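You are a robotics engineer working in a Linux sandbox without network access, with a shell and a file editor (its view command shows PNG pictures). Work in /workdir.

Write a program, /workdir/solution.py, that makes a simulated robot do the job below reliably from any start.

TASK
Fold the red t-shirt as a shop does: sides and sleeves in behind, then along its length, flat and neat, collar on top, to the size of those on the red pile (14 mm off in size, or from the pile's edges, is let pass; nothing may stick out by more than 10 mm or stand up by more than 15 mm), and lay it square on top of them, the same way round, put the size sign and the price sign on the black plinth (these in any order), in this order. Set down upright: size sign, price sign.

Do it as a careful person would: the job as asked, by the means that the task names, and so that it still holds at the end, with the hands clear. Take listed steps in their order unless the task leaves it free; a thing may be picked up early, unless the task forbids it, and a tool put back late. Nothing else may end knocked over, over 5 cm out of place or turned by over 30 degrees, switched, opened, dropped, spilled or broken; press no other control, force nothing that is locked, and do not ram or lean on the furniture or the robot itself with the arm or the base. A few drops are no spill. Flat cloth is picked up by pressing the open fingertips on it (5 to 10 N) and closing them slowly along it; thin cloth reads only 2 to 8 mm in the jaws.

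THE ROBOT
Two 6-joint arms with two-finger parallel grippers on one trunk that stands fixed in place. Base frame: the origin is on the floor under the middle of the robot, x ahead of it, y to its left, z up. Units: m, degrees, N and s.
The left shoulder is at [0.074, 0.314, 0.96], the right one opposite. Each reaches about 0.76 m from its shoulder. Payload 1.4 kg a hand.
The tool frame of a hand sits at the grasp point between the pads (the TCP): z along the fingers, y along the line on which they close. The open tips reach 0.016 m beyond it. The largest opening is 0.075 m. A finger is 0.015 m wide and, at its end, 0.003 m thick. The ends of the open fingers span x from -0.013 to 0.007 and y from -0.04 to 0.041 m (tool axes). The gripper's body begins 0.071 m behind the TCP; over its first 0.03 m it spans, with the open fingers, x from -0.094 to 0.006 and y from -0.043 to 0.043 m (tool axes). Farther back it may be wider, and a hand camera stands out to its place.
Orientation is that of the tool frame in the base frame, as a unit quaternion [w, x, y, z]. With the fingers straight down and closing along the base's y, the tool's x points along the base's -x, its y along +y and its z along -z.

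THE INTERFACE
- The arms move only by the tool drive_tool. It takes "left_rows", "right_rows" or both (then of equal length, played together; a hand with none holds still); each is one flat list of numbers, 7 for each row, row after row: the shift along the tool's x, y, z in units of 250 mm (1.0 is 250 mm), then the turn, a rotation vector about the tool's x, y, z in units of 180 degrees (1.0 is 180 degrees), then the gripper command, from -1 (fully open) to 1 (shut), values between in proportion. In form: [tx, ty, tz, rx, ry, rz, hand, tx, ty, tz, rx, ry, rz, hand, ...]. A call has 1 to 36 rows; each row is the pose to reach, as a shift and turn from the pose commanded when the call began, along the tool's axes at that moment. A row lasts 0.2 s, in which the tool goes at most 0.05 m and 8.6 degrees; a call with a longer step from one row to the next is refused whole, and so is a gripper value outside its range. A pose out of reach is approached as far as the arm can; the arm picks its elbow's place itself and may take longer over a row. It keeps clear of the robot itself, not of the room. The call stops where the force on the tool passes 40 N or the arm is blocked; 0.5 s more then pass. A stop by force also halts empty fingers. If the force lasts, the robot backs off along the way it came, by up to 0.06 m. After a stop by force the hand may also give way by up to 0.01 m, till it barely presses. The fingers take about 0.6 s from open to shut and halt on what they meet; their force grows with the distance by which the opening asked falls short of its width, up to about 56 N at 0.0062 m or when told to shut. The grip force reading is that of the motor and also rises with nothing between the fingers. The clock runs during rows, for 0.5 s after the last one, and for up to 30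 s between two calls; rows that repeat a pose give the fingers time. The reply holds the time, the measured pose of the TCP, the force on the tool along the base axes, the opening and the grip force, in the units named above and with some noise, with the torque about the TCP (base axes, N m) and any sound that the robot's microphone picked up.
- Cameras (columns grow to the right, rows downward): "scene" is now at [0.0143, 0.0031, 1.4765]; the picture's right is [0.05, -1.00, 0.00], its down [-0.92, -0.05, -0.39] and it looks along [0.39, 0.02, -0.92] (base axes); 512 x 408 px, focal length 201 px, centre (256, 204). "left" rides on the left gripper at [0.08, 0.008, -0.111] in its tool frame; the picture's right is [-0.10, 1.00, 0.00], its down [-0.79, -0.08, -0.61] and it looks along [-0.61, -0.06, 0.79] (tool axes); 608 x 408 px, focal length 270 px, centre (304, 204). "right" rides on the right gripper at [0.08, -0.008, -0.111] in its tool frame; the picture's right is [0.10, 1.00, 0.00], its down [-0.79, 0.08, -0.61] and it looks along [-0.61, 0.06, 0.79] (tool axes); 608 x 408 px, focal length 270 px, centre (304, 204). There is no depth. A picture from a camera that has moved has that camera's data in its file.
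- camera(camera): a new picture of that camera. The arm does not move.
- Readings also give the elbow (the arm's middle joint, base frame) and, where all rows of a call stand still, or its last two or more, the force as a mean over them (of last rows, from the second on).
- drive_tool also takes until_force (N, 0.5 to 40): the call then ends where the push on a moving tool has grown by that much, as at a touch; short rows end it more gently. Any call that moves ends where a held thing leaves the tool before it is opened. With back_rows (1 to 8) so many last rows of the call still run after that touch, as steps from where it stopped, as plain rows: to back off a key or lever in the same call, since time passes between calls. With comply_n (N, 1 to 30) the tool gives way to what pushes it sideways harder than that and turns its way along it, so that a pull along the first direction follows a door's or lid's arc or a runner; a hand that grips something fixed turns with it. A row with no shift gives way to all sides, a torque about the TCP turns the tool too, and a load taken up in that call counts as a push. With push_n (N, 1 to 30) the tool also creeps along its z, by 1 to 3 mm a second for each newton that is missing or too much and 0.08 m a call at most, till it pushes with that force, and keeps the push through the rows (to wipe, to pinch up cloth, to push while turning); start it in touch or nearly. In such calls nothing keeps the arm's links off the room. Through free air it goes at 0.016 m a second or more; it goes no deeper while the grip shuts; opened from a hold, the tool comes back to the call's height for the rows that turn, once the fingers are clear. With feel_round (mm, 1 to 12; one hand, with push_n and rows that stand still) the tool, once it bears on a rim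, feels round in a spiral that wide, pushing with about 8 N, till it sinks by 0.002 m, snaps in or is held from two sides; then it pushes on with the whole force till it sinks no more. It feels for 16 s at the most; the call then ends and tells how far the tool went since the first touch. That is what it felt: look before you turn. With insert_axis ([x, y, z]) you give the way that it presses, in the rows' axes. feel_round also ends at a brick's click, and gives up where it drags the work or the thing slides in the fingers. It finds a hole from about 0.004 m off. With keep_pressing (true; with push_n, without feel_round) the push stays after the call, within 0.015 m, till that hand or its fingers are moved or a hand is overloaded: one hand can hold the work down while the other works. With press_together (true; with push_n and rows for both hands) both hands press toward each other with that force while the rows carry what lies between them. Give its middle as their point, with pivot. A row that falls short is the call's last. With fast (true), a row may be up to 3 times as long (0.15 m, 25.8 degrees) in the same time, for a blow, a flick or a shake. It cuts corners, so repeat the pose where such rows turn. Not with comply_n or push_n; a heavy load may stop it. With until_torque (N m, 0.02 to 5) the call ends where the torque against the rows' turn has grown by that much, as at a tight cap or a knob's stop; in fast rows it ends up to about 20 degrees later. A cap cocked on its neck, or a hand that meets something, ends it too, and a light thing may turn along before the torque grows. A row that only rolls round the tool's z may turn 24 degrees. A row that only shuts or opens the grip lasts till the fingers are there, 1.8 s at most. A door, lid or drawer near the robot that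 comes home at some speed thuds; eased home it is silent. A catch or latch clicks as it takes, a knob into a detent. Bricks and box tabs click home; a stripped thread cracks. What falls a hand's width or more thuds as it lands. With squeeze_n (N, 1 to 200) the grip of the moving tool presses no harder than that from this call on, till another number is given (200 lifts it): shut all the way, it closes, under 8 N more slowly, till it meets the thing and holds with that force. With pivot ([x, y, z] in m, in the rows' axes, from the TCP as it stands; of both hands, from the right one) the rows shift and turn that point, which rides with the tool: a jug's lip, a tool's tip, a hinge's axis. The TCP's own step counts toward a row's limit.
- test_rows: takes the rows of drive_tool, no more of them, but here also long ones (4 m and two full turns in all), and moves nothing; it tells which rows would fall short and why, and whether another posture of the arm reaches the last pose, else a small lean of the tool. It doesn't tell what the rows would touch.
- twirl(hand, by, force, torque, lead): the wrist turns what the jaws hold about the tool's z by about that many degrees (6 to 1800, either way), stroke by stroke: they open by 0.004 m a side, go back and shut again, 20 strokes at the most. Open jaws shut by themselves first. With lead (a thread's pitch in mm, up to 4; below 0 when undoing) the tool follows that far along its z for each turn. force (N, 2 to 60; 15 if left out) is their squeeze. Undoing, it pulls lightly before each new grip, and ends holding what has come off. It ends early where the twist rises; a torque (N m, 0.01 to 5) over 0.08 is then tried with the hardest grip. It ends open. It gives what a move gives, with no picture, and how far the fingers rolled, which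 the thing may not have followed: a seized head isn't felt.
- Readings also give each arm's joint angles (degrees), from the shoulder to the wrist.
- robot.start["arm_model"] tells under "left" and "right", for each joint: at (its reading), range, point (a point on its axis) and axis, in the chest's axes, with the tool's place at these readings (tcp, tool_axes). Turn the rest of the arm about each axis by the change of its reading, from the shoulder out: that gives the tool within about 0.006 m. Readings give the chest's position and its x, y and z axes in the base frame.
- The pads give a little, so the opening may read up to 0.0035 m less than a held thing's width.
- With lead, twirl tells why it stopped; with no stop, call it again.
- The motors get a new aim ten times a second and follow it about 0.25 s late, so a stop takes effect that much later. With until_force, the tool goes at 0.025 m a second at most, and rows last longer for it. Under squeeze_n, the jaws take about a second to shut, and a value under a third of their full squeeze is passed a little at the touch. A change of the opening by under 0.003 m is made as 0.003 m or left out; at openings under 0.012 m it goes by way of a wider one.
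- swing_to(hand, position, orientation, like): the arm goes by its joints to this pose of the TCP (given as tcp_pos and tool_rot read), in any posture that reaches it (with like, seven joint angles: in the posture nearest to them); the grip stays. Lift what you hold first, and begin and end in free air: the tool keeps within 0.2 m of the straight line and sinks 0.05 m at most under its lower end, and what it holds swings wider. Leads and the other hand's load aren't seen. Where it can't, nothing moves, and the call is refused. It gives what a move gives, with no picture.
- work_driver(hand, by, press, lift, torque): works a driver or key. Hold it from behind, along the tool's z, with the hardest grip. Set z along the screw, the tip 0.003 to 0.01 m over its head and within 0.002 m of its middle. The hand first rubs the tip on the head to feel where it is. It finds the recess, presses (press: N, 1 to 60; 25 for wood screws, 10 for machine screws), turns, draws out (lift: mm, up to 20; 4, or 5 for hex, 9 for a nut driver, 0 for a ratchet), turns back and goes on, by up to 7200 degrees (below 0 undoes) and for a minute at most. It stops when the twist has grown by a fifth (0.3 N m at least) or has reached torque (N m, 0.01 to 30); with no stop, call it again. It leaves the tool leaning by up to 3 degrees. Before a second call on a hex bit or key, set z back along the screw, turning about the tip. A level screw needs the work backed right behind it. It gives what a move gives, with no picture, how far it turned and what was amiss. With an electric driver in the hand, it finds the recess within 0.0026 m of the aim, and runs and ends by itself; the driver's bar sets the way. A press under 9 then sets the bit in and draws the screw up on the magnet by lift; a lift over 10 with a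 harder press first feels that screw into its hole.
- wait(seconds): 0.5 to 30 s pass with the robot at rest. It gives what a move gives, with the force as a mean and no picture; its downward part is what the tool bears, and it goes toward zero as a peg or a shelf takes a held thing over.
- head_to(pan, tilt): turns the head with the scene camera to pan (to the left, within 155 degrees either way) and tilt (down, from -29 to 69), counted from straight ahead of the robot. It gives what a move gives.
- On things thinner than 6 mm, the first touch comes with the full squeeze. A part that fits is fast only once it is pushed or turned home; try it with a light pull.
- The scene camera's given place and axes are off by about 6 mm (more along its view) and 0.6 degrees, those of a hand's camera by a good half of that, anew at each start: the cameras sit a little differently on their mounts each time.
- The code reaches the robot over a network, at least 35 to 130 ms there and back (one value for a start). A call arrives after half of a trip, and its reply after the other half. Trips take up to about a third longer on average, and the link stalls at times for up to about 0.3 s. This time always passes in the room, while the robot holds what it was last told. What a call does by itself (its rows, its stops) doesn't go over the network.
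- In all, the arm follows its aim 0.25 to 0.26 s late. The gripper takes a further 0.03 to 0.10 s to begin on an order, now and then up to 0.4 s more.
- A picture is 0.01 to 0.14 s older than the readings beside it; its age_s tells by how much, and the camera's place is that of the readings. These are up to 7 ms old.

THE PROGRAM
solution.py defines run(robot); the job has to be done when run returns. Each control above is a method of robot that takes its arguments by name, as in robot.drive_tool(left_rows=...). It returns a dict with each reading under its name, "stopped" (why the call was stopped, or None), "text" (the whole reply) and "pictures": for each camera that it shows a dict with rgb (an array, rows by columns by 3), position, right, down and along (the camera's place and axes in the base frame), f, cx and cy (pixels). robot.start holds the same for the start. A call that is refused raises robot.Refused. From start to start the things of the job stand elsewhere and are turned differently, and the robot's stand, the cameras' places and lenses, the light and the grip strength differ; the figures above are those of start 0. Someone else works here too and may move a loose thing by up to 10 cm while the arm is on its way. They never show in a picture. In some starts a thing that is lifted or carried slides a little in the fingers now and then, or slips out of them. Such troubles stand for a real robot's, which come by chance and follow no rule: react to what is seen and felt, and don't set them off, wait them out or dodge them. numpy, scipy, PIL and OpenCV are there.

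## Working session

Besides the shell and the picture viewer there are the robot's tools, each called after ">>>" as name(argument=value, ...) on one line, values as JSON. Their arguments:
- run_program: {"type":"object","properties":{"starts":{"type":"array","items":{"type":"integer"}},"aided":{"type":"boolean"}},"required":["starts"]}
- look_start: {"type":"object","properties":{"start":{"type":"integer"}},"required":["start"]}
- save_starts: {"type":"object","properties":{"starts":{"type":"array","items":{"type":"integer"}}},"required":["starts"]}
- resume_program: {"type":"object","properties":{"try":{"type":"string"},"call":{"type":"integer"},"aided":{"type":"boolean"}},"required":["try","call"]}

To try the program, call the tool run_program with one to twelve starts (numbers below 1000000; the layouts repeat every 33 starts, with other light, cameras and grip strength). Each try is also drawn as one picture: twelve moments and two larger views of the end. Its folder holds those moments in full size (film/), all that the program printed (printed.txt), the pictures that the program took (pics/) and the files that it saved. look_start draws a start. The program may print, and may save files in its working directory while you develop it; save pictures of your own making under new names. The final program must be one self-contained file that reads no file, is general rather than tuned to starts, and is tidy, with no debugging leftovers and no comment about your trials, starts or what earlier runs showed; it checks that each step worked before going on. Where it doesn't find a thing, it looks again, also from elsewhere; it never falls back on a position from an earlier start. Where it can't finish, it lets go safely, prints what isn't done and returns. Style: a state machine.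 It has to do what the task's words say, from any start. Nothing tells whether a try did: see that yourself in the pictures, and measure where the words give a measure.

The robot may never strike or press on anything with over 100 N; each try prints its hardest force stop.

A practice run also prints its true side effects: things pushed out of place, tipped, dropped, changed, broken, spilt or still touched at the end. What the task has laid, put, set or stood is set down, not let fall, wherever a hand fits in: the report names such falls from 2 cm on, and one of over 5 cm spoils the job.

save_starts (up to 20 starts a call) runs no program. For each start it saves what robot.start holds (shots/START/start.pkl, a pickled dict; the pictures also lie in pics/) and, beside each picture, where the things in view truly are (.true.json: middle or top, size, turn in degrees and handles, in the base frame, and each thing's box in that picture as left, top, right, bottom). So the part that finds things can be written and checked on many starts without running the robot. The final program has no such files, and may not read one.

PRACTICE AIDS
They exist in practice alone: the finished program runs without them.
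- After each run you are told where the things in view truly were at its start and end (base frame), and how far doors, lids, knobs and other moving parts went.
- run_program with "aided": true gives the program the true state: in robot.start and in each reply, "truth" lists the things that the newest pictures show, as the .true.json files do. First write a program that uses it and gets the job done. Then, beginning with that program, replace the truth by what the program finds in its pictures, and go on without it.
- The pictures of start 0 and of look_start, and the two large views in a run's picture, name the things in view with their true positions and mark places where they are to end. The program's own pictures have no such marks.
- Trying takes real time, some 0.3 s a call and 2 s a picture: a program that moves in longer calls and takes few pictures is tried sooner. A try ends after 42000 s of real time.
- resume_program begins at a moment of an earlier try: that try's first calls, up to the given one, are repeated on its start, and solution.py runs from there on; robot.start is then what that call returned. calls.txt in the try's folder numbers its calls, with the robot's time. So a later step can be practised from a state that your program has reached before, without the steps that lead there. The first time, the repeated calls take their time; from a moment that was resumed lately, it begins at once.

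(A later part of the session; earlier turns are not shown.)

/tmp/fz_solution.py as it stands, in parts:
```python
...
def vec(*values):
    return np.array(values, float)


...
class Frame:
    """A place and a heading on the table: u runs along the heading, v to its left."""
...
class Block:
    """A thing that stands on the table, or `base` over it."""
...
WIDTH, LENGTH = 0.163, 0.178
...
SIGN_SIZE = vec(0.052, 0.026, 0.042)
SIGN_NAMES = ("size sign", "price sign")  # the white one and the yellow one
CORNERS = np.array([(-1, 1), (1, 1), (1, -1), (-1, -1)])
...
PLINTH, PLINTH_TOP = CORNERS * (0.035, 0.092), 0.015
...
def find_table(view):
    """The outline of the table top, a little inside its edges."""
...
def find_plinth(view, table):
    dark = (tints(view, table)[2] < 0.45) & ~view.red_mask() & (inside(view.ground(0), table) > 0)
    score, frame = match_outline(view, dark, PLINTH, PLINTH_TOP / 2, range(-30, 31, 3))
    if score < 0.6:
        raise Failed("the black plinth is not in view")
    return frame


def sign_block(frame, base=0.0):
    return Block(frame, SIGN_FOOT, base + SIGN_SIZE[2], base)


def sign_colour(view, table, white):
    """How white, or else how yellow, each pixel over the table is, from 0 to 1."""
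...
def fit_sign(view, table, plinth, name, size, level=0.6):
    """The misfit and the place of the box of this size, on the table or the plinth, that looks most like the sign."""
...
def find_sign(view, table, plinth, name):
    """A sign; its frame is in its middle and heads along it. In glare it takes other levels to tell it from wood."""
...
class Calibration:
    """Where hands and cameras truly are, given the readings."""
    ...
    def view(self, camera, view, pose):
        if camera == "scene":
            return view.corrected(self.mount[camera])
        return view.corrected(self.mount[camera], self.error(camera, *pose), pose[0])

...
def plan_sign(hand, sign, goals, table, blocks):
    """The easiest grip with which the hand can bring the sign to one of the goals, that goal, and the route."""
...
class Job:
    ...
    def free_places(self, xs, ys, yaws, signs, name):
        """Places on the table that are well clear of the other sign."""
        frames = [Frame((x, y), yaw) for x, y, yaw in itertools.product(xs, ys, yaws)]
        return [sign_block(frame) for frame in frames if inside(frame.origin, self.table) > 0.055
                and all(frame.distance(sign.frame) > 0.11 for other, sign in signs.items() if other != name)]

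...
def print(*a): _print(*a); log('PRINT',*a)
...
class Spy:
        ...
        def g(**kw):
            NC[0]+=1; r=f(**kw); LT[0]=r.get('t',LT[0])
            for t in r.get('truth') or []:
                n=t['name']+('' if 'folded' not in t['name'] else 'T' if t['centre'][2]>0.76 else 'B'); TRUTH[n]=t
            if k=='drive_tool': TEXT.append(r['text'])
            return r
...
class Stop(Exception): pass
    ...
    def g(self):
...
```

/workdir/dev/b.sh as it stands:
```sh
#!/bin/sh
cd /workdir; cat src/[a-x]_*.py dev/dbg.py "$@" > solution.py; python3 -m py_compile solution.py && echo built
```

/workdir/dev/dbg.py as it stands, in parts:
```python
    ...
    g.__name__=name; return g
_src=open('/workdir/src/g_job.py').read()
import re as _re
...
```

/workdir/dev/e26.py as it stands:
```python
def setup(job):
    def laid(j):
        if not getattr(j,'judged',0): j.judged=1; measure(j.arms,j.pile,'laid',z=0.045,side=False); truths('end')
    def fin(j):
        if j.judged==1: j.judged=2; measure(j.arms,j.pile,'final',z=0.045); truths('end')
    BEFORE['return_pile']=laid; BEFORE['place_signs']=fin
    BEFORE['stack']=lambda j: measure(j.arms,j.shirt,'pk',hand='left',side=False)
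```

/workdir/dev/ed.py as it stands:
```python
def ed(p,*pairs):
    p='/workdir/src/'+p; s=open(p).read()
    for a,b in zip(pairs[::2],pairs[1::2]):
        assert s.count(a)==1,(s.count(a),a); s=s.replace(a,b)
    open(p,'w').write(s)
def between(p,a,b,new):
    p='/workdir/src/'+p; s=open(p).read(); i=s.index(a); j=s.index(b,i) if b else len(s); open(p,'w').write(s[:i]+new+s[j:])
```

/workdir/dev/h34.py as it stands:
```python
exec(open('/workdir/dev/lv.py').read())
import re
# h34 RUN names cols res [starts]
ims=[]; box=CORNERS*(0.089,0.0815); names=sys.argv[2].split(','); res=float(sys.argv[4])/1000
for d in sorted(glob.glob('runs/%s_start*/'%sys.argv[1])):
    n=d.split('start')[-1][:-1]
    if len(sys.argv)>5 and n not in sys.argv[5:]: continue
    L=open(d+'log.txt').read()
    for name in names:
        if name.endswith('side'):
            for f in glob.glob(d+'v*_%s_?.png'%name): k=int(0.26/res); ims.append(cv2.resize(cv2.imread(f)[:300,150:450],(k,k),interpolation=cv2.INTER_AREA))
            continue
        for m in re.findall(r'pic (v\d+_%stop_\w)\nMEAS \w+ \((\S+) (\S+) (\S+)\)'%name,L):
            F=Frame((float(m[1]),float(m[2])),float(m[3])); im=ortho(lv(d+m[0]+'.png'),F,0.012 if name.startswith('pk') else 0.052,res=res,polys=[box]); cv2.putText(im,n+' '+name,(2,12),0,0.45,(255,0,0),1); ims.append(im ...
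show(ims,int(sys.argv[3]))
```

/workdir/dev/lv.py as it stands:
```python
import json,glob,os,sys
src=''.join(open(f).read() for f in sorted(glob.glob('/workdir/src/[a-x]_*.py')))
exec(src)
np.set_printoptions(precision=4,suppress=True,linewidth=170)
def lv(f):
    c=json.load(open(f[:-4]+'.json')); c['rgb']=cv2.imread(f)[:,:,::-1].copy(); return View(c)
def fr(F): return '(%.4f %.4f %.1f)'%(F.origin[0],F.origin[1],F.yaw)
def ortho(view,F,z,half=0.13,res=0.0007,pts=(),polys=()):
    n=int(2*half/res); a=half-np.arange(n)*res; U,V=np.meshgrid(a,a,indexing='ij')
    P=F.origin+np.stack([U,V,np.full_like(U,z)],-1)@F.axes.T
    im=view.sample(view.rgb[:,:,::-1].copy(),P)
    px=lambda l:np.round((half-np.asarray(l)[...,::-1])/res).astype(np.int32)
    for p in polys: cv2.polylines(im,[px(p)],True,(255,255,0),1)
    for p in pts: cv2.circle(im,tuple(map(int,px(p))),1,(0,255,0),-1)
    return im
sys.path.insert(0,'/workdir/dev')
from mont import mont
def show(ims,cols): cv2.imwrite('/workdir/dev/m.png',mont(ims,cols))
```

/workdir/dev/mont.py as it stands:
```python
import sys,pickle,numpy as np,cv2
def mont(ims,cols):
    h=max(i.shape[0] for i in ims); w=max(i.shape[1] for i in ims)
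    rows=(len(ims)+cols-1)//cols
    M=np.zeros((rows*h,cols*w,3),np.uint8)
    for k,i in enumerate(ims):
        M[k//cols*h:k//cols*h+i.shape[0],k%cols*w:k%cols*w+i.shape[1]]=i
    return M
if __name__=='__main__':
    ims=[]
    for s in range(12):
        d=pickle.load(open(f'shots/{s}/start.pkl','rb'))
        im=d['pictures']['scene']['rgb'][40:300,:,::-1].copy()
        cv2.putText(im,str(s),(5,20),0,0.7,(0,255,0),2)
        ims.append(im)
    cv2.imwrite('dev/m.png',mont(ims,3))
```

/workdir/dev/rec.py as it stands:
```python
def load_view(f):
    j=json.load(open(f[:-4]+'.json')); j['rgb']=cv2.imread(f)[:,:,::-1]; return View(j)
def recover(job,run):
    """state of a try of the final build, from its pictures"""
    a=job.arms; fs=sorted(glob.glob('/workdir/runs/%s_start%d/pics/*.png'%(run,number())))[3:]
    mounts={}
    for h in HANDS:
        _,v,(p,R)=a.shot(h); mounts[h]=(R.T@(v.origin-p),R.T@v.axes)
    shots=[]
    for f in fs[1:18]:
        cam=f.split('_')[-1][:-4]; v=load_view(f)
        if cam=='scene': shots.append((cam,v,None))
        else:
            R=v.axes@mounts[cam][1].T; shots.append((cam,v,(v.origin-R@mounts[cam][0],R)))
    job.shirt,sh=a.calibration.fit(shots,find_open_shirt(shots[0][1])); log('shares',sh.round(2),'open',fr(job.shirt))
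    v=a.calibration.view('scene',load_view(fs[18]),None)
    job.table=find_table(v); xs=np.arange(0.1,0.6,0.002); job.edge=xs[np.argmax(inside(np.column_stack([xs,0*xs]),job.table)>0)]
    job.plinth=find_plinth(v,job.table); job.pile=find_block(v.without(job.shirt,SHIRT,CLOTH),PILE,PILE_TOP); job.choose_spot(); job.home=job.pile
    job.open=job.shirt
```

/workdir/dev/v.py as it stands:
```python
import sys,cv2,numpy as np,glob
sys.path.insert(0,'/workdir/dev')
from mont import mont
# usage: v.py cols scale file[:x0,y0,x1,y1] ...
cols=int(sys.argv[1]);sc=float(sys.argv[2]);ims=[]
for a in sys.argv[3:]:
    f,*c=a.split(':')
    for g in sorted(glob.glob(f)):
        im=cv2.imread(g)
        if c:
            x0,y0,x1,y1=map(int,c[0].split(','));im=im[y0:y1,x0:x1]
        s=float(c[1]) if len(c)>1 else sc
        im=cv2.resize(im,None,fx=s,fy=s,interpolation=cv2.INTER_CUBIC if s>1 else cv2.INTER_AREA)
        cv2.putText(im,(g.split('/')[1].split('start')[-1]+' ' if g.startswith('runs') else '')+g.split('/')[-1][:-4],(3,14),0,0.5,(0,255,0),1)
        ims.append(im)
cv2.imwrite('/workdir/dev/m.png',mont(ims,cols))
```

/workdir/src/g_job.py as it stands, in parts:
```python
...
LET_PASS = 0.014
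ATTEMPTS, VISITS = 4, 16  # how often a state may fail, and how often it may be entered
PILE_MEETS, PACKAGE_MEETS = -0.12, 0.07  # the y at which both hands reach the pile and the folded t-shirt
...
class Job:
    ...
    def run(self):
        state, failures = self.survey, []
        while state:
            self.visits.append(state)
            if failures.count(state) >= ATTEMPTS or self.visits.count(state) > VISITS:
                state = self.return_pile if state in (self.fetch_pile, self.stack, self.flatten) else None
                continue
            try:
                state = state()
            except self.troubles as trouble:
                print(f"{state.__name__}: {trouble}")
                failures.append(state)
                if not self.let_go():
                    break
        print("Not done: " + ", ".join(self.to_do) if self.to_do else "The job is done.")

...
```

```bash
cd /workdir && grep -E "#(1[0-2]) |package" runs/095_start20106/log.txt | sed -E 's/ z=\[[^]]*\]//; s/wall=.*//' | cut -c1-130; python3 dev/v.py 3 1 $(for f in runs/095_start20106/v*_shut_*.png; do echo $f:190,60,420,290:2; done) $(ls runs/095_start20106/v*pktop*.png):190,10,420,240:2
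```

```text
  #10 t=290.6 l n=2 tip=[326.7  76.1   4.6] d=[-0. -2.  4.] F=[1.8, -2.0, 0.0] w=33.8 gf=0.1 
  #10 t=290.6 r n=2 tip=[312.5 -55.5   4.7] d=[-2.  0.  4.] F=[-3.0, -4.1, 18.7] w=33.6 gf=0.1 
  #11 t=291.4 l n=1 tip=[326.   75.2   1.8] d=[-1. -3.  6.] F=[-0.3, 2.1, 10.5] w=33.8 gf=0.1 
  #11 t=291.4 r n=1 tip=[312.3 -55.5   4.6] d=[-2.  0.  4.] F=[-1.8, -5.3, 16.6] w=33.6 gf=0.1 
  #12 t=293.1 l n=6 tip=[337.2  65.4   3. ] d=[-4. -3.  5.] F=[-3.0, 1.9, 7.2] w=2.7 gf=24.6 
  #12 t=293.1 r n=6 tip=[326.7 -44.3   5.4] d=[-3.  5.  3.] F=[-3.1, -1.3, 7.6] w=4.4 gf=20.2 
  package (0.5423 -0.0156 -4.0) want (0.5313 -0.0061 -4.5) size [172. 165.]
```

View /workdir/dev/m.png

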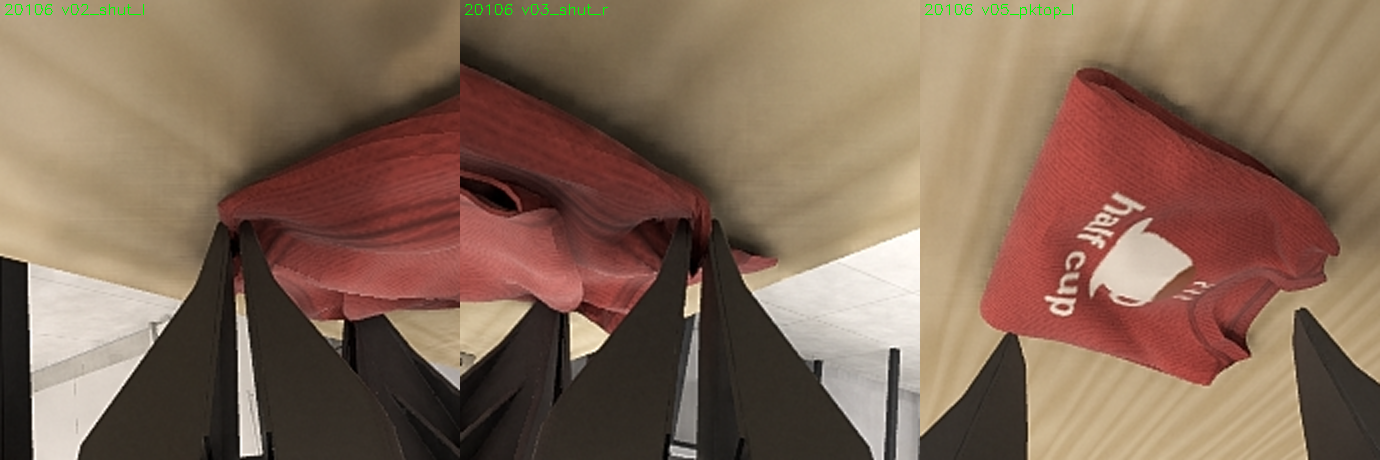

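```bash
cd /workdir && cat > /tmp/a.py <<'EOF'
exec(open('/workdir/dev/lv.py').read())
d='runs/090_start20106/pics/'
fs=sorted(glob.glob(d+'*scene.png')); v=lv(fs[4]); table=find_table(v); pl=find_plinth(v,table); print(table,fr(pl))
for k in ('329_scene','331_left','333_left','341_scene','343_left'):
    v=lv(d+k+'.png')
    for n in SIGN_NAMES:
        try: s=find_sign(v,table,pl,n); print(k,n,fr(s.frame),s.base)
        except Failed as e: print(k,e)
EOF
python3 /tmp/a.py; for d in runs/089_start* runs/070_start*; do grep -E "^  package" $d/log.txt | sed -E 's/.*size //' | tr '\n' ' '; echo ${d: -4}; done
```

```text
[[ 0.2738  0.5619]
 [ 0.9817  0.5609]
 [ 0.9798 -0.7403]
 [ 0.2718 -0.7392]] (0.3650 -0.4350 0.0)
329_scene size sign (0.3685 0.3703 1.9) 0.0
329_scene price sign (0.3645 -0.4766 -87.3) 0.015
331_left size sign (0.3834 0.3211 -1.1) 0.0
331_left the price sign is not in view, or not upright
333_left size sign (0.3992 0.2751 -2.8) 0.0
333_left the price sign is not in view, or not upright
341_scene size sign (0.4005 0.2803 -3.3) 0.0
341_scene price sign (0.3645 -0.4766 -87.3) 0.015
343_left size sign (0.4021 0.2713 -2.5) 0.0
343_left the price sign is not in view, or not upright
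[179. 165.] [177. 164.] [177. 164.] 3003
[176. 167.] [175. 168.] [176. 168.] 3011
[175. 163.] [174. 165.] [174. 165.] 3042
[164. 158.] [167. 161.] [168. 161.] 3052
[169. 158.] [167. 159.] [166. 159.] 3059
[175. 168.] [179. 170.] [179. 170.] 3063
[169. 164.] [169. 166.] [169. 166.] 3080
[178. 155.] [168. 156.] [168. 155.] 3107
[176. 162.] [173. 163.] [174. 163.] 3127
[173. 157.] [173. 159.] [173. 158.] 3133
[173. 164.] [175. 167.] [175. 167.] 3139
[170. 158.] [168. 161.] [168. 161.] 3155
[176. 158.] [175. 162.] [174. 162.] 2310
[168. 166.] [167. 168.] [168. 168.] 2314
[171. 166.] [171. 166.] [171. 166.] 2318
[176. 153.] [179. 154.] [179. 154.] 2323
[177. 160.] [177. 160.] [176. 160.] 2324
[175. 172.] [176. 170.] [176. 172.] 2330
[178. 161.] [175. 162.] [175. 161.] 2331
[170. 167.] [167. 168.] [167. 167.] 2332
[172. 164.] [170. 167.] [171. 166.] 2334
[174. 166.] [174. 167.] [173. 167.] 2335
[179. 158.] [173. 157.] [172. 157.] 2338
[170. 153.] [174. 153.] [174. 153.] 2341
```

```bash
cd /workdir && cat >> /tmp/a.py <<'EOF'
class J(Job):
    def __init__(s): pass
j=J(); j.table=table; j.plinth=pl; j.pile=Frame((0.555,-0.388),10)
signs={'price sign':sign_block(Frame((0.3645,-0.4766),-87),0.015)}
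blocks=[Block(pl,PLINTH,PLINTH_TOP),Block(j.pile,CORNERS*(LENGTH,WIDTH)/2,0.08),signs['price sign']]
xs=np.clip(pl.origin[0],0.335,0.39)+vec(0,0.04,0.08); goals=j.free_places(xs,(0,0.04),(0,180,90,270),signs,'size sign'); print(len(goals))
for p,y in (((0.383,0.321),-1),((0.399,0.275),-3),((0.395,0.27),-3),((0.405,0.27),0)):
    try: g,go,r=plan_sign('left',sign_block(Frame(p,y)),goals,table,blocks); print(p,g.heading,g.tilt,fr(go.frame),len(r))
    except Failed as e: print(p,e)
EOF
python3 /tmp/a.py | tail -5; sed -n 289,306p runs/090_start20106/calls.txt | awk '{printf "%s:%s:%s ", $1,$2,substr($4,1,3)}'; sed -n 255,264p runs/090_start20106/calls.txt | awk '{printf "%s:%s:%s ", $1,$2,substr($4,1,3)}'; python3 dev/v.py 3 1 runs/090_start20106/pics/{331,333,343}_left.png
```

```text
24
(0.383, 0.321) 0 0 (0.3650 0.0000 0.0) 22
(0.399, 0.275) 0 0 (0.3650 0.0000 0.0) 19
(0.395, 0.27) 0 0 (0.3650 0.0000 0.0) 19
(0.405, 0.27) 0 0 (0.3650 0.0000 0.0) 20
289:620.7:dri 290:620.8:cam 291:621.0:cam 292:623.9:dri 293:624.0:cam 294:625.0:dri 295:625.1:cam 296:627.9:dri 297:628.6:dri 298:630.0:dri 299:630.9:dri 300:633.9:dri 301:634.7:dri 302:634.7:cam 303:634.9:cam 304:638.2:dri 305:638.3:cam 306:639.6:dri 255:558.3:dri 256:558.3:cam 257:558.5:cam 258:558.8:cam 259:565.5:dri 260:565.5:cam 261:566.6:dri 262:566.7:cam 263:568.2:dri 264:571.1:dri 
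```

View /workdir/dev/m.png

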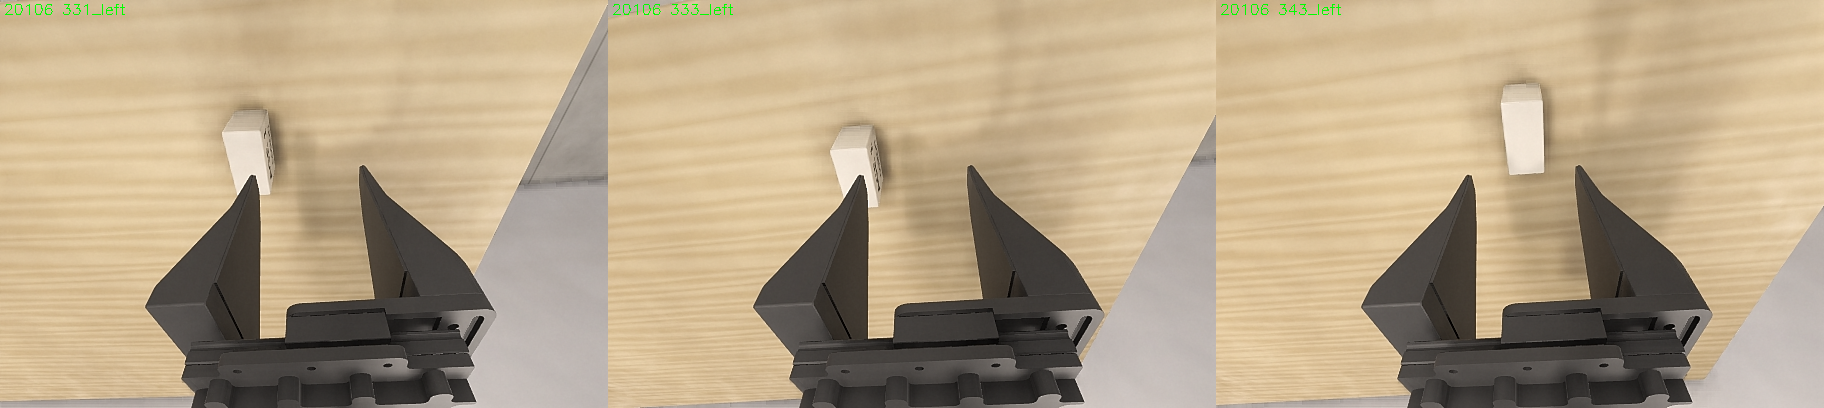

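```bash
cd /workdir && cat > /tmp/b.py <<'EOF'
exec(open('/workdir/dev/lv.py').read())
log=print; number=lambda:20106
exec(open('/workdir/dev/rec.py').read())
class A:
    calibration=Calibration()
    def shot(s,h):
        p,q={'left':([0.337,0.0675,0.7613],[0.849,0.45,-0.25,0.122]),'right':([0.3279,-0.0535,0.7603],[0.807,-0.509,-0.268,-0.137])}[h]
        return h,lv(glob.glob('runs/094_start20106/pics/*%s.png'%h)[0]),(np.array(p),Rotation.from_quat(q).as_matrix())
class J(Job):
    def __init__(s): s.arms=A()
j=J(); recover(j,'090'); print(j.table)
_,v,(p,R)=j.arms.shot('left'); m=(R.T@(v.origin-p),R.T@v.axes); ims=[]
for k in (331,333):
    v=lv('runs/090_start20106/pics/%d_left.png'%k); R=v.axes@m[1].T; v=j.arms.calibration.view('left',v,(v.origin-R@m[0],R))
    for level in (0.6,0.95,0.35):
        f,s=fit_sign(v,j.table,j.plinth,'size sign',SIGN_SIZE,level); print(k,level,round(f,3),s and fr(s.frame))
    ims.append(cv2.cvtColor((sign_colour(v,j.table,True)*255).astype(np.uint8),cv2.COLOR_GRAY2BGR))
show(ims,2)
EOF
python3 /tmp/b.py
```

```text
shares [1.05 0.99 0.88 0.9  1.01 0.99 0.98 0.97 1.   0.98 1.   0.97 1.1  1.06 1.02 1.11 1.  ] open (0.2994 -0.0651 2.3)
[[ 0.9674  0.5492]
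 [ 0.9693 -0.7384]
 [ 0.271  -0.7395]
 [ 0.2691  0.5482]]
331 0.6 0.084 (0.3712 0.3203 -3.6)
331 0.95 0.092 (0.3718 0.3200 -3.0)
331 0.35 0.083 (0.3712 0.3202 -3.4)
333 0.6 0.19 (0.7281 0.3969 11.3)
333 0.95 0.204 (0.3871 0.2757 -4.8)
333 0.35 0.195 (0.3863 0.2760 -4.9)
```

```bash
cd /workdir && python3 - <<'EOF'
exec(open('/workdir/dev/ed.py').read())
ed('g_job.py','''        state, failures = self.survey, []
''','''        state, failures = self.survey, 0
''','''            if failures.count(state) >= ATTEMPTS or self.visits.count(state) > VISITS:
                state = self.return_pile if state in (self.fetch_pile, self.stack, self.flatten) else None
                continue
            try:
                state = state()
''','''            if failures >= ATTEMPTS or self.visits.count(state) > VISITS:
                state = self.return_pile if state in (self.fetch_pile, self.stack, self.flatten) else None
                failures = 0
                continue
            try:
                state, failures = state(), 0
''','''                failures.append(state)
''','''                failures += 1
''','''# how often a state may fail, and''','''# how often a state may fail in a row, and''')
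EOF
dev/b.sh dev/e26.py
```

```text
built
```

>>> run_program(starts=[4001,4004,4007,4010,4013,4016,4019,4022,4025,4028,4031,4000], aided=true)

```text
start 4001: the program ran to its end; ended at 721 s after 357 calls; force stops 0; side effects: none; picture: runs/096_start4001/film.png
truly, at the start (base frame, m): red t-shirt middle [0.545, -0.064, 0.742], its own corners (two of the hem, then the upper outer ends) [[0.355, -0.188, 0.742], [0.371, 0.08, 0.745], [0.644, 0.139, 0.743], [0.62, -0.278, 0.743]], the middle of its top edge [0.705, -0.074, 0.742], 100% lying open; size sign middle [0.438, 0.274, 0.761], turned -99.0 degrees; black plinth top [0.415, -0.44, 0.755], turned -90.0 degrees; price sign middle [0.478, 0.122, 0.761], turned 170.0 degrees
truly, at the end (base frame, m): red t-shirt middle [0.56, -0.523, 0.791], its own corners (two of the hem, then the upper outer ends) [[0.62, -0.539, 0.79], [0.6, -0.58, 0.79], [0.599, -0.494, 0.794], [0.569, -0.557, 0.787]], the middle of its top edge [0.639, -0.56, 0.782], 29% lying open; size sign middle [0.419, -0.48, 0.776], turned 91.0 degrees; black plinth top [0.415, -0.44, 0.755], turned -90.0 degrees; price sign middle [0.416, -0.392, 0.776], turned 91.0 degrees; folded red t-shirt middle [0.563, -0.527, 0.77], turned -107.0 degrees; folded red t-shirt middle [0.56, -0.535, 0.75], turned -105.0 degrees
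The job is done.

start 4004: the program ran to its end; ended at 582 s after 276 calls; force stops 0; side effects: none; picture: runs/096_start4004/film.png
truly, at the start (base frame, m): red t-shirt middle [0.54, 0.092, 0.742], its own corners (two of the hem, then the upper outer ends) [[0.4, -0.086, 0.742], [0.329, 0.173, 0.745], [0.57, 0.317, 0.743], [0.68, -0.087, 0.743]], the middle of its top edge [0.696, 0.134, 0.742], 100% lying open; size sign middle [0.467, 0.385, 0.761], turned 73.0 degrees; black plinth top [0.365, -0.29, 0.755], turned -90.0 degrees; price sign middle [0.544, 0.45, 0.761], turned 165.0 degrees; folded red t-shirt middle [0.57, -0.276, 0.77], turned -86.0 degrees; folded red t-shirt middle [0.569, -0.272, 0.75], turned -89.0 degrees
truly, at the end (base frame, m): red t-shirt middle [0.546, -0.278, 0.791], its own corners (two of the hem, then the upper outer ends) [[0.61, -0.258, 0.791], [0.609, -0.293, 0.793], [0.569, -0.239, 0.794], [0.552, -0.312, 0.79]], the middle of its top edge [0.636, -0.276, 0.782], 28% lying open; size sign middle [0.359, -0.333, 0.776], turned -91.0 degrees; black plinth top [0.365, -0.29, 0.755], turned -90.0 degrees; price sign middle [0.36, -0.248, 0.776], turned 89.0 degrees
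The job is done.

start 4007: the program ran to its end; ended at 750 s after 361 calls; force stops 0; side effects: none; picture: runs/096_start4007/film.png
truly, at the start (base frame, m): red t-shirt middle [0.523, -0.073, 0.742], its own corners (two of the hem, then the upper outer ends) [[0.335, -0.2, 0.742], [0.346, 0.069, 0.745], [0.619, 0.132, 0.743], [0.601, -0.286, 0.743]], the middle of its top edge [0.683, -0.08, 0.742], 100% lying open; size sign middle [0.335, 0.18, 0.761], turned 16.0 degrees; black plinth top [0.365, -0.44, 0.755], turned -90.0 degrees; price sign middle [0.546, 0.223, 0.761], turned -72.0 degrees; folded red t-shirt middle [0.573, -0.435, 0.77], turned -75.0 degrees
truly, at the end (base frame, m): red t-shirt middle [0.556, -0.435, 0.791], its own corners (two of the hem, then the upper outer ends) [[0.615, -0.423, 0.794], [0.593, -0.432, 0.788], [0.572, -0.393, 0.794], [0.608, -0.47, 0.793]], the middle of its top edge [0.637, -0.447, 0.782], 28% lying open; size sign middle [0.365, -0.486, 0.776], turned -90.0 degrees; black plinth top [0.365, -0.44, 0.755], turned -90.0 degrees; price sign middle [0.365, -0.399, 0.776], turned -90.0 degrees
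stack: the fingers did not catch all the layers
The job is done.

start 4010: the program ran to its end; ended at 645 s after 319 calls; force stops 0; side effects: none; picture: runs/096_start4010/film.png
truly, at the start (base frame, m): red t-shirt middle [0.494, -0.017, 0.742], its own corners (two of the hem, then the upper outer ends) [[0.334, -0.178, 0.742], [0.293, 0.088, 0.745], [0.548, 0.203, 0.743], [0.612, -0.21, 0.743]], the middle of its top edge [0.652, 0.008, 0.742], 100% lying open; size sign middle [0.37, 0.314, 0.761], turned 51.0 degrees; black plinth top [0.315, -0.39, 0.755], turned -90.0 degrees; price sign middle [0.467, 0.331, 0.761], turned 165.0 degrees; folded red t-shirt middle [0.589, -0.344, 0.77], turned -92.0 degrees; folded red t-shirt middle [0.586, -0.343, 0.75], turned -95.0 degrees
truly, at the end (base frame, m): red t-shirt middle [0.592, -0.34, 0.791], its own corners (two of the hem, then the upper outer ends) [[0.657, -0.337, 0.791], [0.652, -0.368, 0.79], [0.61, -0.288, 0.795], [0.618, -0.389, 0.789]], the middle of its top edge [0.675, -0.357, 0.782], 27% lying open; size sign middle [0.31, -0.435, 0.776], turned -91.0 degrees; black plinth top [0.315, -0.39, 0.755], turned -90.0 degrees; price sign middle [0.309, -0.346, 0.776], turned 90.0 degrees
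The job is done.

start 4013: the program ran to its end; ended at 716 s after 340 calls; force stops 0; side effects: none; picture: runs/096_start4013/film.png
truly, at the start (base frame, m): red t-shirt middle [0.543, -0.04, 0.742], its own corners (two of the hem, then the upper outer ends) [[0.353, -0.165, 0.742], [0.368, 0.104, 0.745], [0.642, 0.164, 0.743], [0.619, -0.254, 0.743]], the middle of its top edge [0.703, -0.049, 0.742], 100% lying open; size sign middle [0.423, 0.208, 0.761], turned -69.0 degrees; black plinth top [0.415, -0.49, 0.755], turned -90.0 degrees; price sign middle [0.506, 0.129, 0.761], turned -42.0 degrees
truly, at the end (base frame, m): red t-shirt middle [0.667, -0.446, 0.791], its own corners (two of the hem, then the upper outer ends) [[0.738, -0.442, 0.791], [0.717, -0.482, 0.791], [0.709, -0.42, 0.794], [0.673, -0.475, 0.785]], the middle of its top edge [0.752, -0.466, 0.782], 29% lying open; size sign middle [0.414, -0.446, 0.776], turned -91.0 degrees; black plinth top [0.415, -0.49, 0.755], turned -90.0 degrees; price sign middle [0.414, -0.534, 0.776], turned -88.0 degrees
The job is done.

start 4016: the program ran to its end; ended at 658 s after 325 calls; force stops 0; side effects: none; picture: runs/096_start4016/film.png
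truly, at the start (base frame, m): red t-shirt middle [0.458, -0.104, 0.742], its own corners (two of the hem, then the upper outer ends) [[0.282, -0.247, 0.742], [0.269, 0.022, 0.745], [0.535, 0.109, 0.743], [0.555, -0.309, 0.743]], the middle of its top edge [0.618, -0.096, 0.742], 100% lying open; size sign middle [0.339, 0.4, 0.761], turned -74.0 degrees; black plinth top [0.265, -0.44, 0.755], turned -90.0 degrees; price sign middle [0.273, 0.266, 0.761], turned -132.0 degrees
truly, at the end (base frame, m): red t-shirt middle [0.408, -0.469, 0.79], its own corners (two of the hem, then the upper outer ends) [[0.477, -0.477, 0.789], [0.456, -0.537, 0.791], [0.438, -0.439, 0.794], [0.394, -0.491, 0.785]], the middle of its top edge [0.484, -0.511, 0.782], 30% lying open; size sign middle [0.256, -0.488, 0.776], turned -90.0 degrees; black plinth top [0.265, -0.44, 0.755], turned -90.0 degrees; price sign middle [0.267, -0.4, 0.776], turned 90.0 degrees; folded red t-shirt middle [0.414, -0.474, 0.77], turned -114.0 degrees; folded red t-shirt middle [0.411, -0.482, 0.75], turned -113.0 degrees
The job is done.

start 4019: the program ran to its end; ended at 708 s after 335 calls; force stops 0; side effects: none; picture: runs/096_start4019/film.png
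truly, at the start (base frame, m): red t-shirt middle [0.438, -0.089, 0.742], its own corners (two of the hem, then the upper outer ends) [[0.24, -0.197, 0.742], [0.277, 0.07, 0.745], [0.554, 0.106, 0.743], [0.497, -0.308, 0.743]], the middle of its top edge [0.598, -0.111, 0.742], 100% lying open; size sign middle [0.375, 0.162, 0.761], turned -49.0 degrees; black plinth top [0.265, -0.49, 0.755], turned -90.0 degrees; price sign middle [0.565, 0.149, 0.761], turned 113.0 degrees; folded red t-shirt middle [0.442, -0.471, 0.77], turned -123.0 degrees; folded red t-shirt middle [0.44, -0.465, 0.75], turned -126.0 degrees
truly, at the end (base frame, m): red t-shirt middle [0.422, -0.461, 0.791], its own corners (two of the hem, then the upper outer ends) [[0.485, -0.476, 0.79], [0.468, -0.51, 0.793], [0.454, -0.426, 0.794], [0.437, -0.515, 0.79]], the middle of its top edge [0.49, -0.502, 0.783], 28% lying open; size sign middle [0.268, -0.534, 0.776], turned -90.0 degrees; black plinth top [0.265, -0.49, 0.755], turned -90.0 degrees; price sign middle [0.256, -0.448, 0.776], turned 90.0 degrees; folded red t-shirt middle [0.428, -0.459, 0.77], turned -118.0 degrees; folded red t-shirt middle [0.425, -0.464, 0.75], turned -117.0 degrees
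The job is done.

start 4022: the program ran to its end; ended at 617 s after 299 calls; force stops 0; side effects: none; picture: runs/096_start4022/film.png
truly, at the start (base frame, m): red t-shirt middle [0.433, 0.02, 0.742], its own corners (two of the hem, then the upper outer ends) [[0.256, -0.122, 0.742], [0.245, 0.147, 0.745], [0.511, 0.233, 0.743], [0.529, -0.185, 0.743]], the middle of its top edge [0.593, 0.027, 0.742], 100% lying open; size sign middle [0.266, 0.311, 0.761], turned 3.0 degrees; black plinth top [0.265, -0.39, 0.755], turned -90.0 degrees; price sign middle [0.389, 0.278, 0.761], turned 78.0 degrees
truly, at the end (base frame, m): red t-shirt middle [0.433, -0.425, 0.791], its own corners (two of the hem, then the upper outer ends) [[0.5, -0.434, 0.79], [0.48, -0.466, 0.789], [0.476, -0.403, 0.794], [0.429, -0.469, 0.789]], the middle of its top edge [0.519, -0.46, 0.782], 30% lying open; size sign middle [0.267, -0.43, 0.776], turned -90.0 degrees; black plinth top [0.265, -0.39, 0.755], turned -90.0 degrees; price sign middle [0.265, -0.345, 0.776], turned -89.0 degrees; folded red t-shirt middle [0.443, -0.429, 0.77], turned -111.0 degrees; folded red t-shirt middle [0.441, -0.439, 0.75], turned -110.0 degrees
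The job is done.

start 4025: the program ran to its end; ended at 562 s after 277 calls; force stops 0; side effects: none; picture: runs/096_start4025/film.png
truly, at the start (base frame, m): red t-shirt middle [0.52, 0.085, 0.742], its own corners (two of the hem, then the upper outer ends) [[0.317, -0.017, 0.742], [0.363, 0.248, 0.745], [0.641, 0.276, 0.743], [0.571, -0.136, 0.743]], the middle of its top edge [0.678, 0.058, 0.742], 100% lying open; size sign middle [0.317, 0.37, 0.761], turned 116.0 degrees; black plinth top [0.315, -0.29, 0.755], turned -90.0 degrees; price sign middle [0.5, 0.466, 0.761], turned -26.0 degrees; folded red t-shirt middle [0.501, -0.23, 0.77], turned -77.0 degrees; folded red t-shirt middle [0.498, -0.222, 0.75], turned -80.0 degrees
truly, at the end (base frame, m): red t-shirt middle [0.503, -0.225, 0.791], its own corners (two of the hem, then the upper outer ends) [[0.568, -0.201, 0.793], [0.574, -0.241, 0.79], [0.523, -0.179, 0.794], [0.496, -0.251, 0.785]], the middle of its top edge [0.585, -0.211, 0.781], 28% lying open; size sign middle [0.319, -0.333, 0.776], turned 89.0 degrees; black plinth top [0.315, -0.29, 0.755], turned -90.0 degrees; price sign middle [0.316, -0.248, 0.776], turned -90.0 degrees
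The job is done.

start 4028: the program ran to its end; ended at 610 s after 306 calls; force stops 0; side effects: none; picture: runs/096_start4028/film.png
truly, at the start (base frame, m): red t-shirt middle [0.473, 0.026, 0.742], its own corners (two of the hem, then the upper outer ends) [[0.303, -0.124, 0.742], [0.279, 0.144, 0.745], [0.541, 0.242, 0.743], [0.579, -0.174, 0.743]], the middle of its top edge [0.633, 0.041, 0.742], 100% lying open; size sign middle [0.25, 0.457, 0.761], turned -86.0 degrees; black plinth top [0.265, -0.34, 0.755], turned -90.0 degrees; price sign middle [0.262, 0.312, 0.761], turned 153.0 degrees; folded red t-shirt middle [0.518, -0.334, 0.77], turned -97.0 degrees; folded red t-shirt middle [0.515, -0.337, 0.75], turned -99.0 degrees
truly, at the end (base frame, m): red t-shirt middle [0.51, -0.331, 0.791], its own corners (two of the hem, then the upper outer ends) [[0.577, -0.316, 0.79], [0.579, -0.364, 0.792], [0.543, -0.295, 0.794], [0.496, -0.354, 0.785]], the middle of its top edge [0.583, -0.354, 0.784], 28% lying open; size sign middle [0.263, -0.299, 0.776], turned 91.0 degrees; black plinth top [0.265, -0.34, 0.755], turned -90.0 degrees; price sign middle [0.263, -0.384, 0.776], turned 90.0 degrees
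place_signs: the sign is no longer under the fingers
The job is done.

start 4031: the program ran to its end; ended at 634 s after 306 calls; force stops 0; side effects: none; picture: runs/096_start4031/film.png
truly, at the start (base frame, m): red t-shirt middle [0.512, 0.01, 0.742], its own corners (two of the hem, then the upper outer ends) [[0.347, -0.145, 0.742], [0.315, 0.122, 0.745], [0.573, 0.229, 0.743], [0.624, -0.186, 0.743]], the middle of its top edge [0.671, 0.03, 0.742], 100% lying open; size sign middle [0.466, 0.455, 0.761], turned -97.0 degrees; black plinth top [0.365, -0.34, 0.755], turned -90.0 degrees; price sign middle [0.373, 0.26, 0.761], turned -153.0 degrees; folded red t-shirt middle [0.58, -0.304, 0.77], turned -90.0 degrees; folded red t-shirt middle [0.576, -0.302, 0.75], turned -93.0 degrees
truly, at the end (base frame, m): red t-shirt middle [0.577, -0.296, 0.791], its own corners (two of the hem, then the upper outer ends) [[0.633, -0.282, 0.788], [0.64, -0.321, 0.79], [0.597, -0.246, 0.795], [0.597, -0.337, 0.789]], the middle of its top edge [0.667, -0.311, 0.782], 28% lying open; size sign middle [0.361, -0.298, 0.776], turned 90.0 degrees; black plinth top [0.365, -0.34, 0.755], turned -90.0 degrees; price sign middle [0.36, -0.383, 0.776], turned 90.0 degrees
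The job is done.

start 4000: the program ran to its end; ended at 699 s after 338 calls; force stops 0; side effects: none; picture: runs/096_start4000/film.png
truly, at the start (base frame, m): red t-shirt middle [0.538, -0.023, 0.742], its own corners (two of the hem, then the upper outer ends) [[0.35, -0.15, 0.742], [0.364, 0.119, 0.744], [0.635, 0.181, 0.743], [0.616, -0.236, 0.743]], the middle of its top edge [0.698, -0.031, 0.742], 100% lying open; size sign middle [0.366, 0.262, 0.761], turned 30.0 degrees; black plinth top [0.365, -0.44, 0.755], turned -90.0 degrees; price sign middle [0.405, 0.138, 0.761], turned 33.0 degrees; folded red t-shirt middle [0.583, -0.371, 0.77], turned -101.0 degrees; folded red t-shirt middle [0.58, -0.375, 0.75], turned -103.0 degrees
truly, at the end (base frame, m): red t-shirt middle [0.574, -0.358, 0.791], its own corners (two of the hem, then the upper outer ends) [[0.63, -0.357, 0.789], [0.62, -0.394, 0.79], [0.619, -0.342, 0.795], [0.591, -0.409, 0.789]], the middle of its top edge [0.652, -0.401, 0.782], 30% lying open; size sign middle [0.36, -0.484, 0.776], turned -90.0 degrees; black plinth top [0.365, -0.44, 0.755], turned -90.0 degrees; price sign middle [0.36, -0.401, 0.776], turned -90.0 degrees
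place_signs: the sign is no longer under the fingers
The job is done.
```

```bash
cd /workdir && ls runs | tail -5 && python3 dev/h34.py 096 pk,final 6 0.8 && grep "^  package" runs/096_*/log.txt | cut -c1-220
```

```text
096_start4019
096_start4022
096_start4025
096_start4028
096_start4031
runs/096_start4000/log.txt:  package (0.5471 -0.0070 -4.9) want (0.5314 -0.0076 -4.7) size [179. 165.]
runs/096_start4000/log.txt:  package (0.4082 0.0702 -1.9) want (0.4000 0.0700 0.0) size [175. 166.]
runs/096_start4000/log.txt:  package (0.4082 0.0702 -1.7) want (0.4082 0.0702 -1.9) size [176. 166.]
runs/096_start4001/log.txt:  package (0.5423 -0.0049 -3.0) want (0.5317 -0.0039 -5.7) size [176. 164.]
runs/096_start4001/log.txt:  package (0.4071 0.0680 -0.9) want (0.4010 0.0700 0.0) size [174. 164.]
runs/096_start4001/log.txt:  package (0.4070 0.0679 -0.9) want (0.4071 0.0680 -0.9) size [173. 165.]
runs/096_start4004/log.txt:  package (0.5340 0.0074 -3.8) want (0.5312 0.0064 -3.3) size [169. 158.]
runs/096_start4004/log.txt:  package (0.4112 0.0708 -1.4) want (0.4000 0.0700 0.0) size [169. 158.]
runs/096_start4004/log.txt:  package (0.4126 0.0707 -1.4) want (0.4112 0.0708 -1.4) size [169. 157.]
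runs/096_start4007/log.txt:  package (0.5481 -0.0060 -5.5) want (0.5313 -0.0076 -4.5) size [177. 162.]
runs/096_start4007/log.txt:  package (0.4058 0.0711 0.1) want (0.4000 0.0700 0.0) size [175. 161.]
runs/096_start4007/log.txt:  package (0.4059 0.0711 0.1) want (0.4058 0.0711 0.1) size [175. 162.]
runs/096_start4007/log.txt:  package (0.4133 0.0749 -0.3) want (0.4059 0.0711 0.1) size [170. 159.]
runs/096_start4010/log.txt:  package (0.5463 -0.0112 -6.8) want (0.5312 -0.0077 -3.7) size [178. 159.]
runs/096_start4010/log.txt:  package (0.4013 0.0741 1.1) want (0.4000 0.0700 0.0) size [171. 160.]
runs/096_start4010/log.txt:  package (0.4012 0.0741 1.1) want (0.4013 0.0741 1.1) size [171. 160.]
runs/096_start4013/log.txt:  package (0.5440 0.0059 0.5) want (0.5312 0.0029 -2.8) size [178. 164.]
runs/096_start4013/log.txt:  package (0.4199 0.0661 -0.9) want (0.4130 0.0700 0.0) size [176. 166.]
runs/096_start4013/log.txt:  package (0.4198 0.0661 -1.2) want (0.4199 0.0661 -0.9) size [176. 166.]
runs/096_start4016/log.txt:  package (0.5427 -0.0065 -1.5) want (0.5312 -0.0060 -4.1) size [176. 163.]
runs/096_start4016/log.txt:  package (0.4033 0.0714 -0.2) want (0.4000 0.0700 0.0) size [175. 164.]
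runs/096_start4016/log.txt:  package (0.4033 0.0714 -0.2) want (0.4033 0.0714 -0.2) size [175. 164.]
runs/096_start4019/log.txt:  package (0.5471 -0.0016 -6.3) want (0.5312 -0.0068 -3.6) size [174. 154.]
runs/096_start4019/log.txt:  package (0.4046 0.0716 -0.5) want (0.4000 0.0700 0.0) size [173. 153.]
runs/096_start4019/log.txt:  package (0.4045 0.0716 -0.5) want (0.4046 0.0716 -0.5) size [175. 153.]
runs/096_start4022/log.txt:  package (0.5459 -0.0124 -6.1) want (0.5314 -0.0123 -5.6) size [173. 166.]
runs/096_start4022/log.txt:  package (0.4091 0.0702 -1.6) want (0.4000 0.0700 0.0) size [173. 167.]
runs/096_start4022/log.txt:  package (0.4091 0.0702 -1.6) want (0.4091 0.0702 -1.6) size [173. 166.]
runs/096_start4025/log.txt:  package (0.5436 0.0487 -3.8) want (0.5312 0.0491 -3.6) size [180. 163.]
runs/096_start4025/log.txt:  package (0.3986 0.0717 1.8) want (0.4000 0.0700 0.0) size [176. 163.]
runs/096_start4025/log.txt:  package (0.3985 0.0715 1.7) want (0.3986 0.0717 1.8) size [177. 163.]
runs/096_start4028/log.txt:  package (0.5452 -0.0140 -6.7) want (0.5314 -0.0131 -5.6) size [173. 160.]
runs/096_start4028/log.txt:  package (0.4055 0.0714 -0.1) want (0.4000 0.0700 0.0) size [172. 160.]
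runs/096_start4028/log.txt:  package (0.4055 0.0714 -0.0) want (0.4055 0.0714 -0.1) size [171. 160.]
runs/096_start4031/log.txt:  package (0.5425 -0.0032 -2.6) want (0.5311 -0.0046 -2.7) size [179. 157.]
runs/096_start4031/log.txt:  package (0.4076 0.0716 -0.8) want (0.4000 0.0700 0.0) size [174. 158.]
runs/096_start4031/log.txt:  package (0.4077 0.0718 -0.7) want (0.4076 0.0716 -0.8) size [175. 159.]
```

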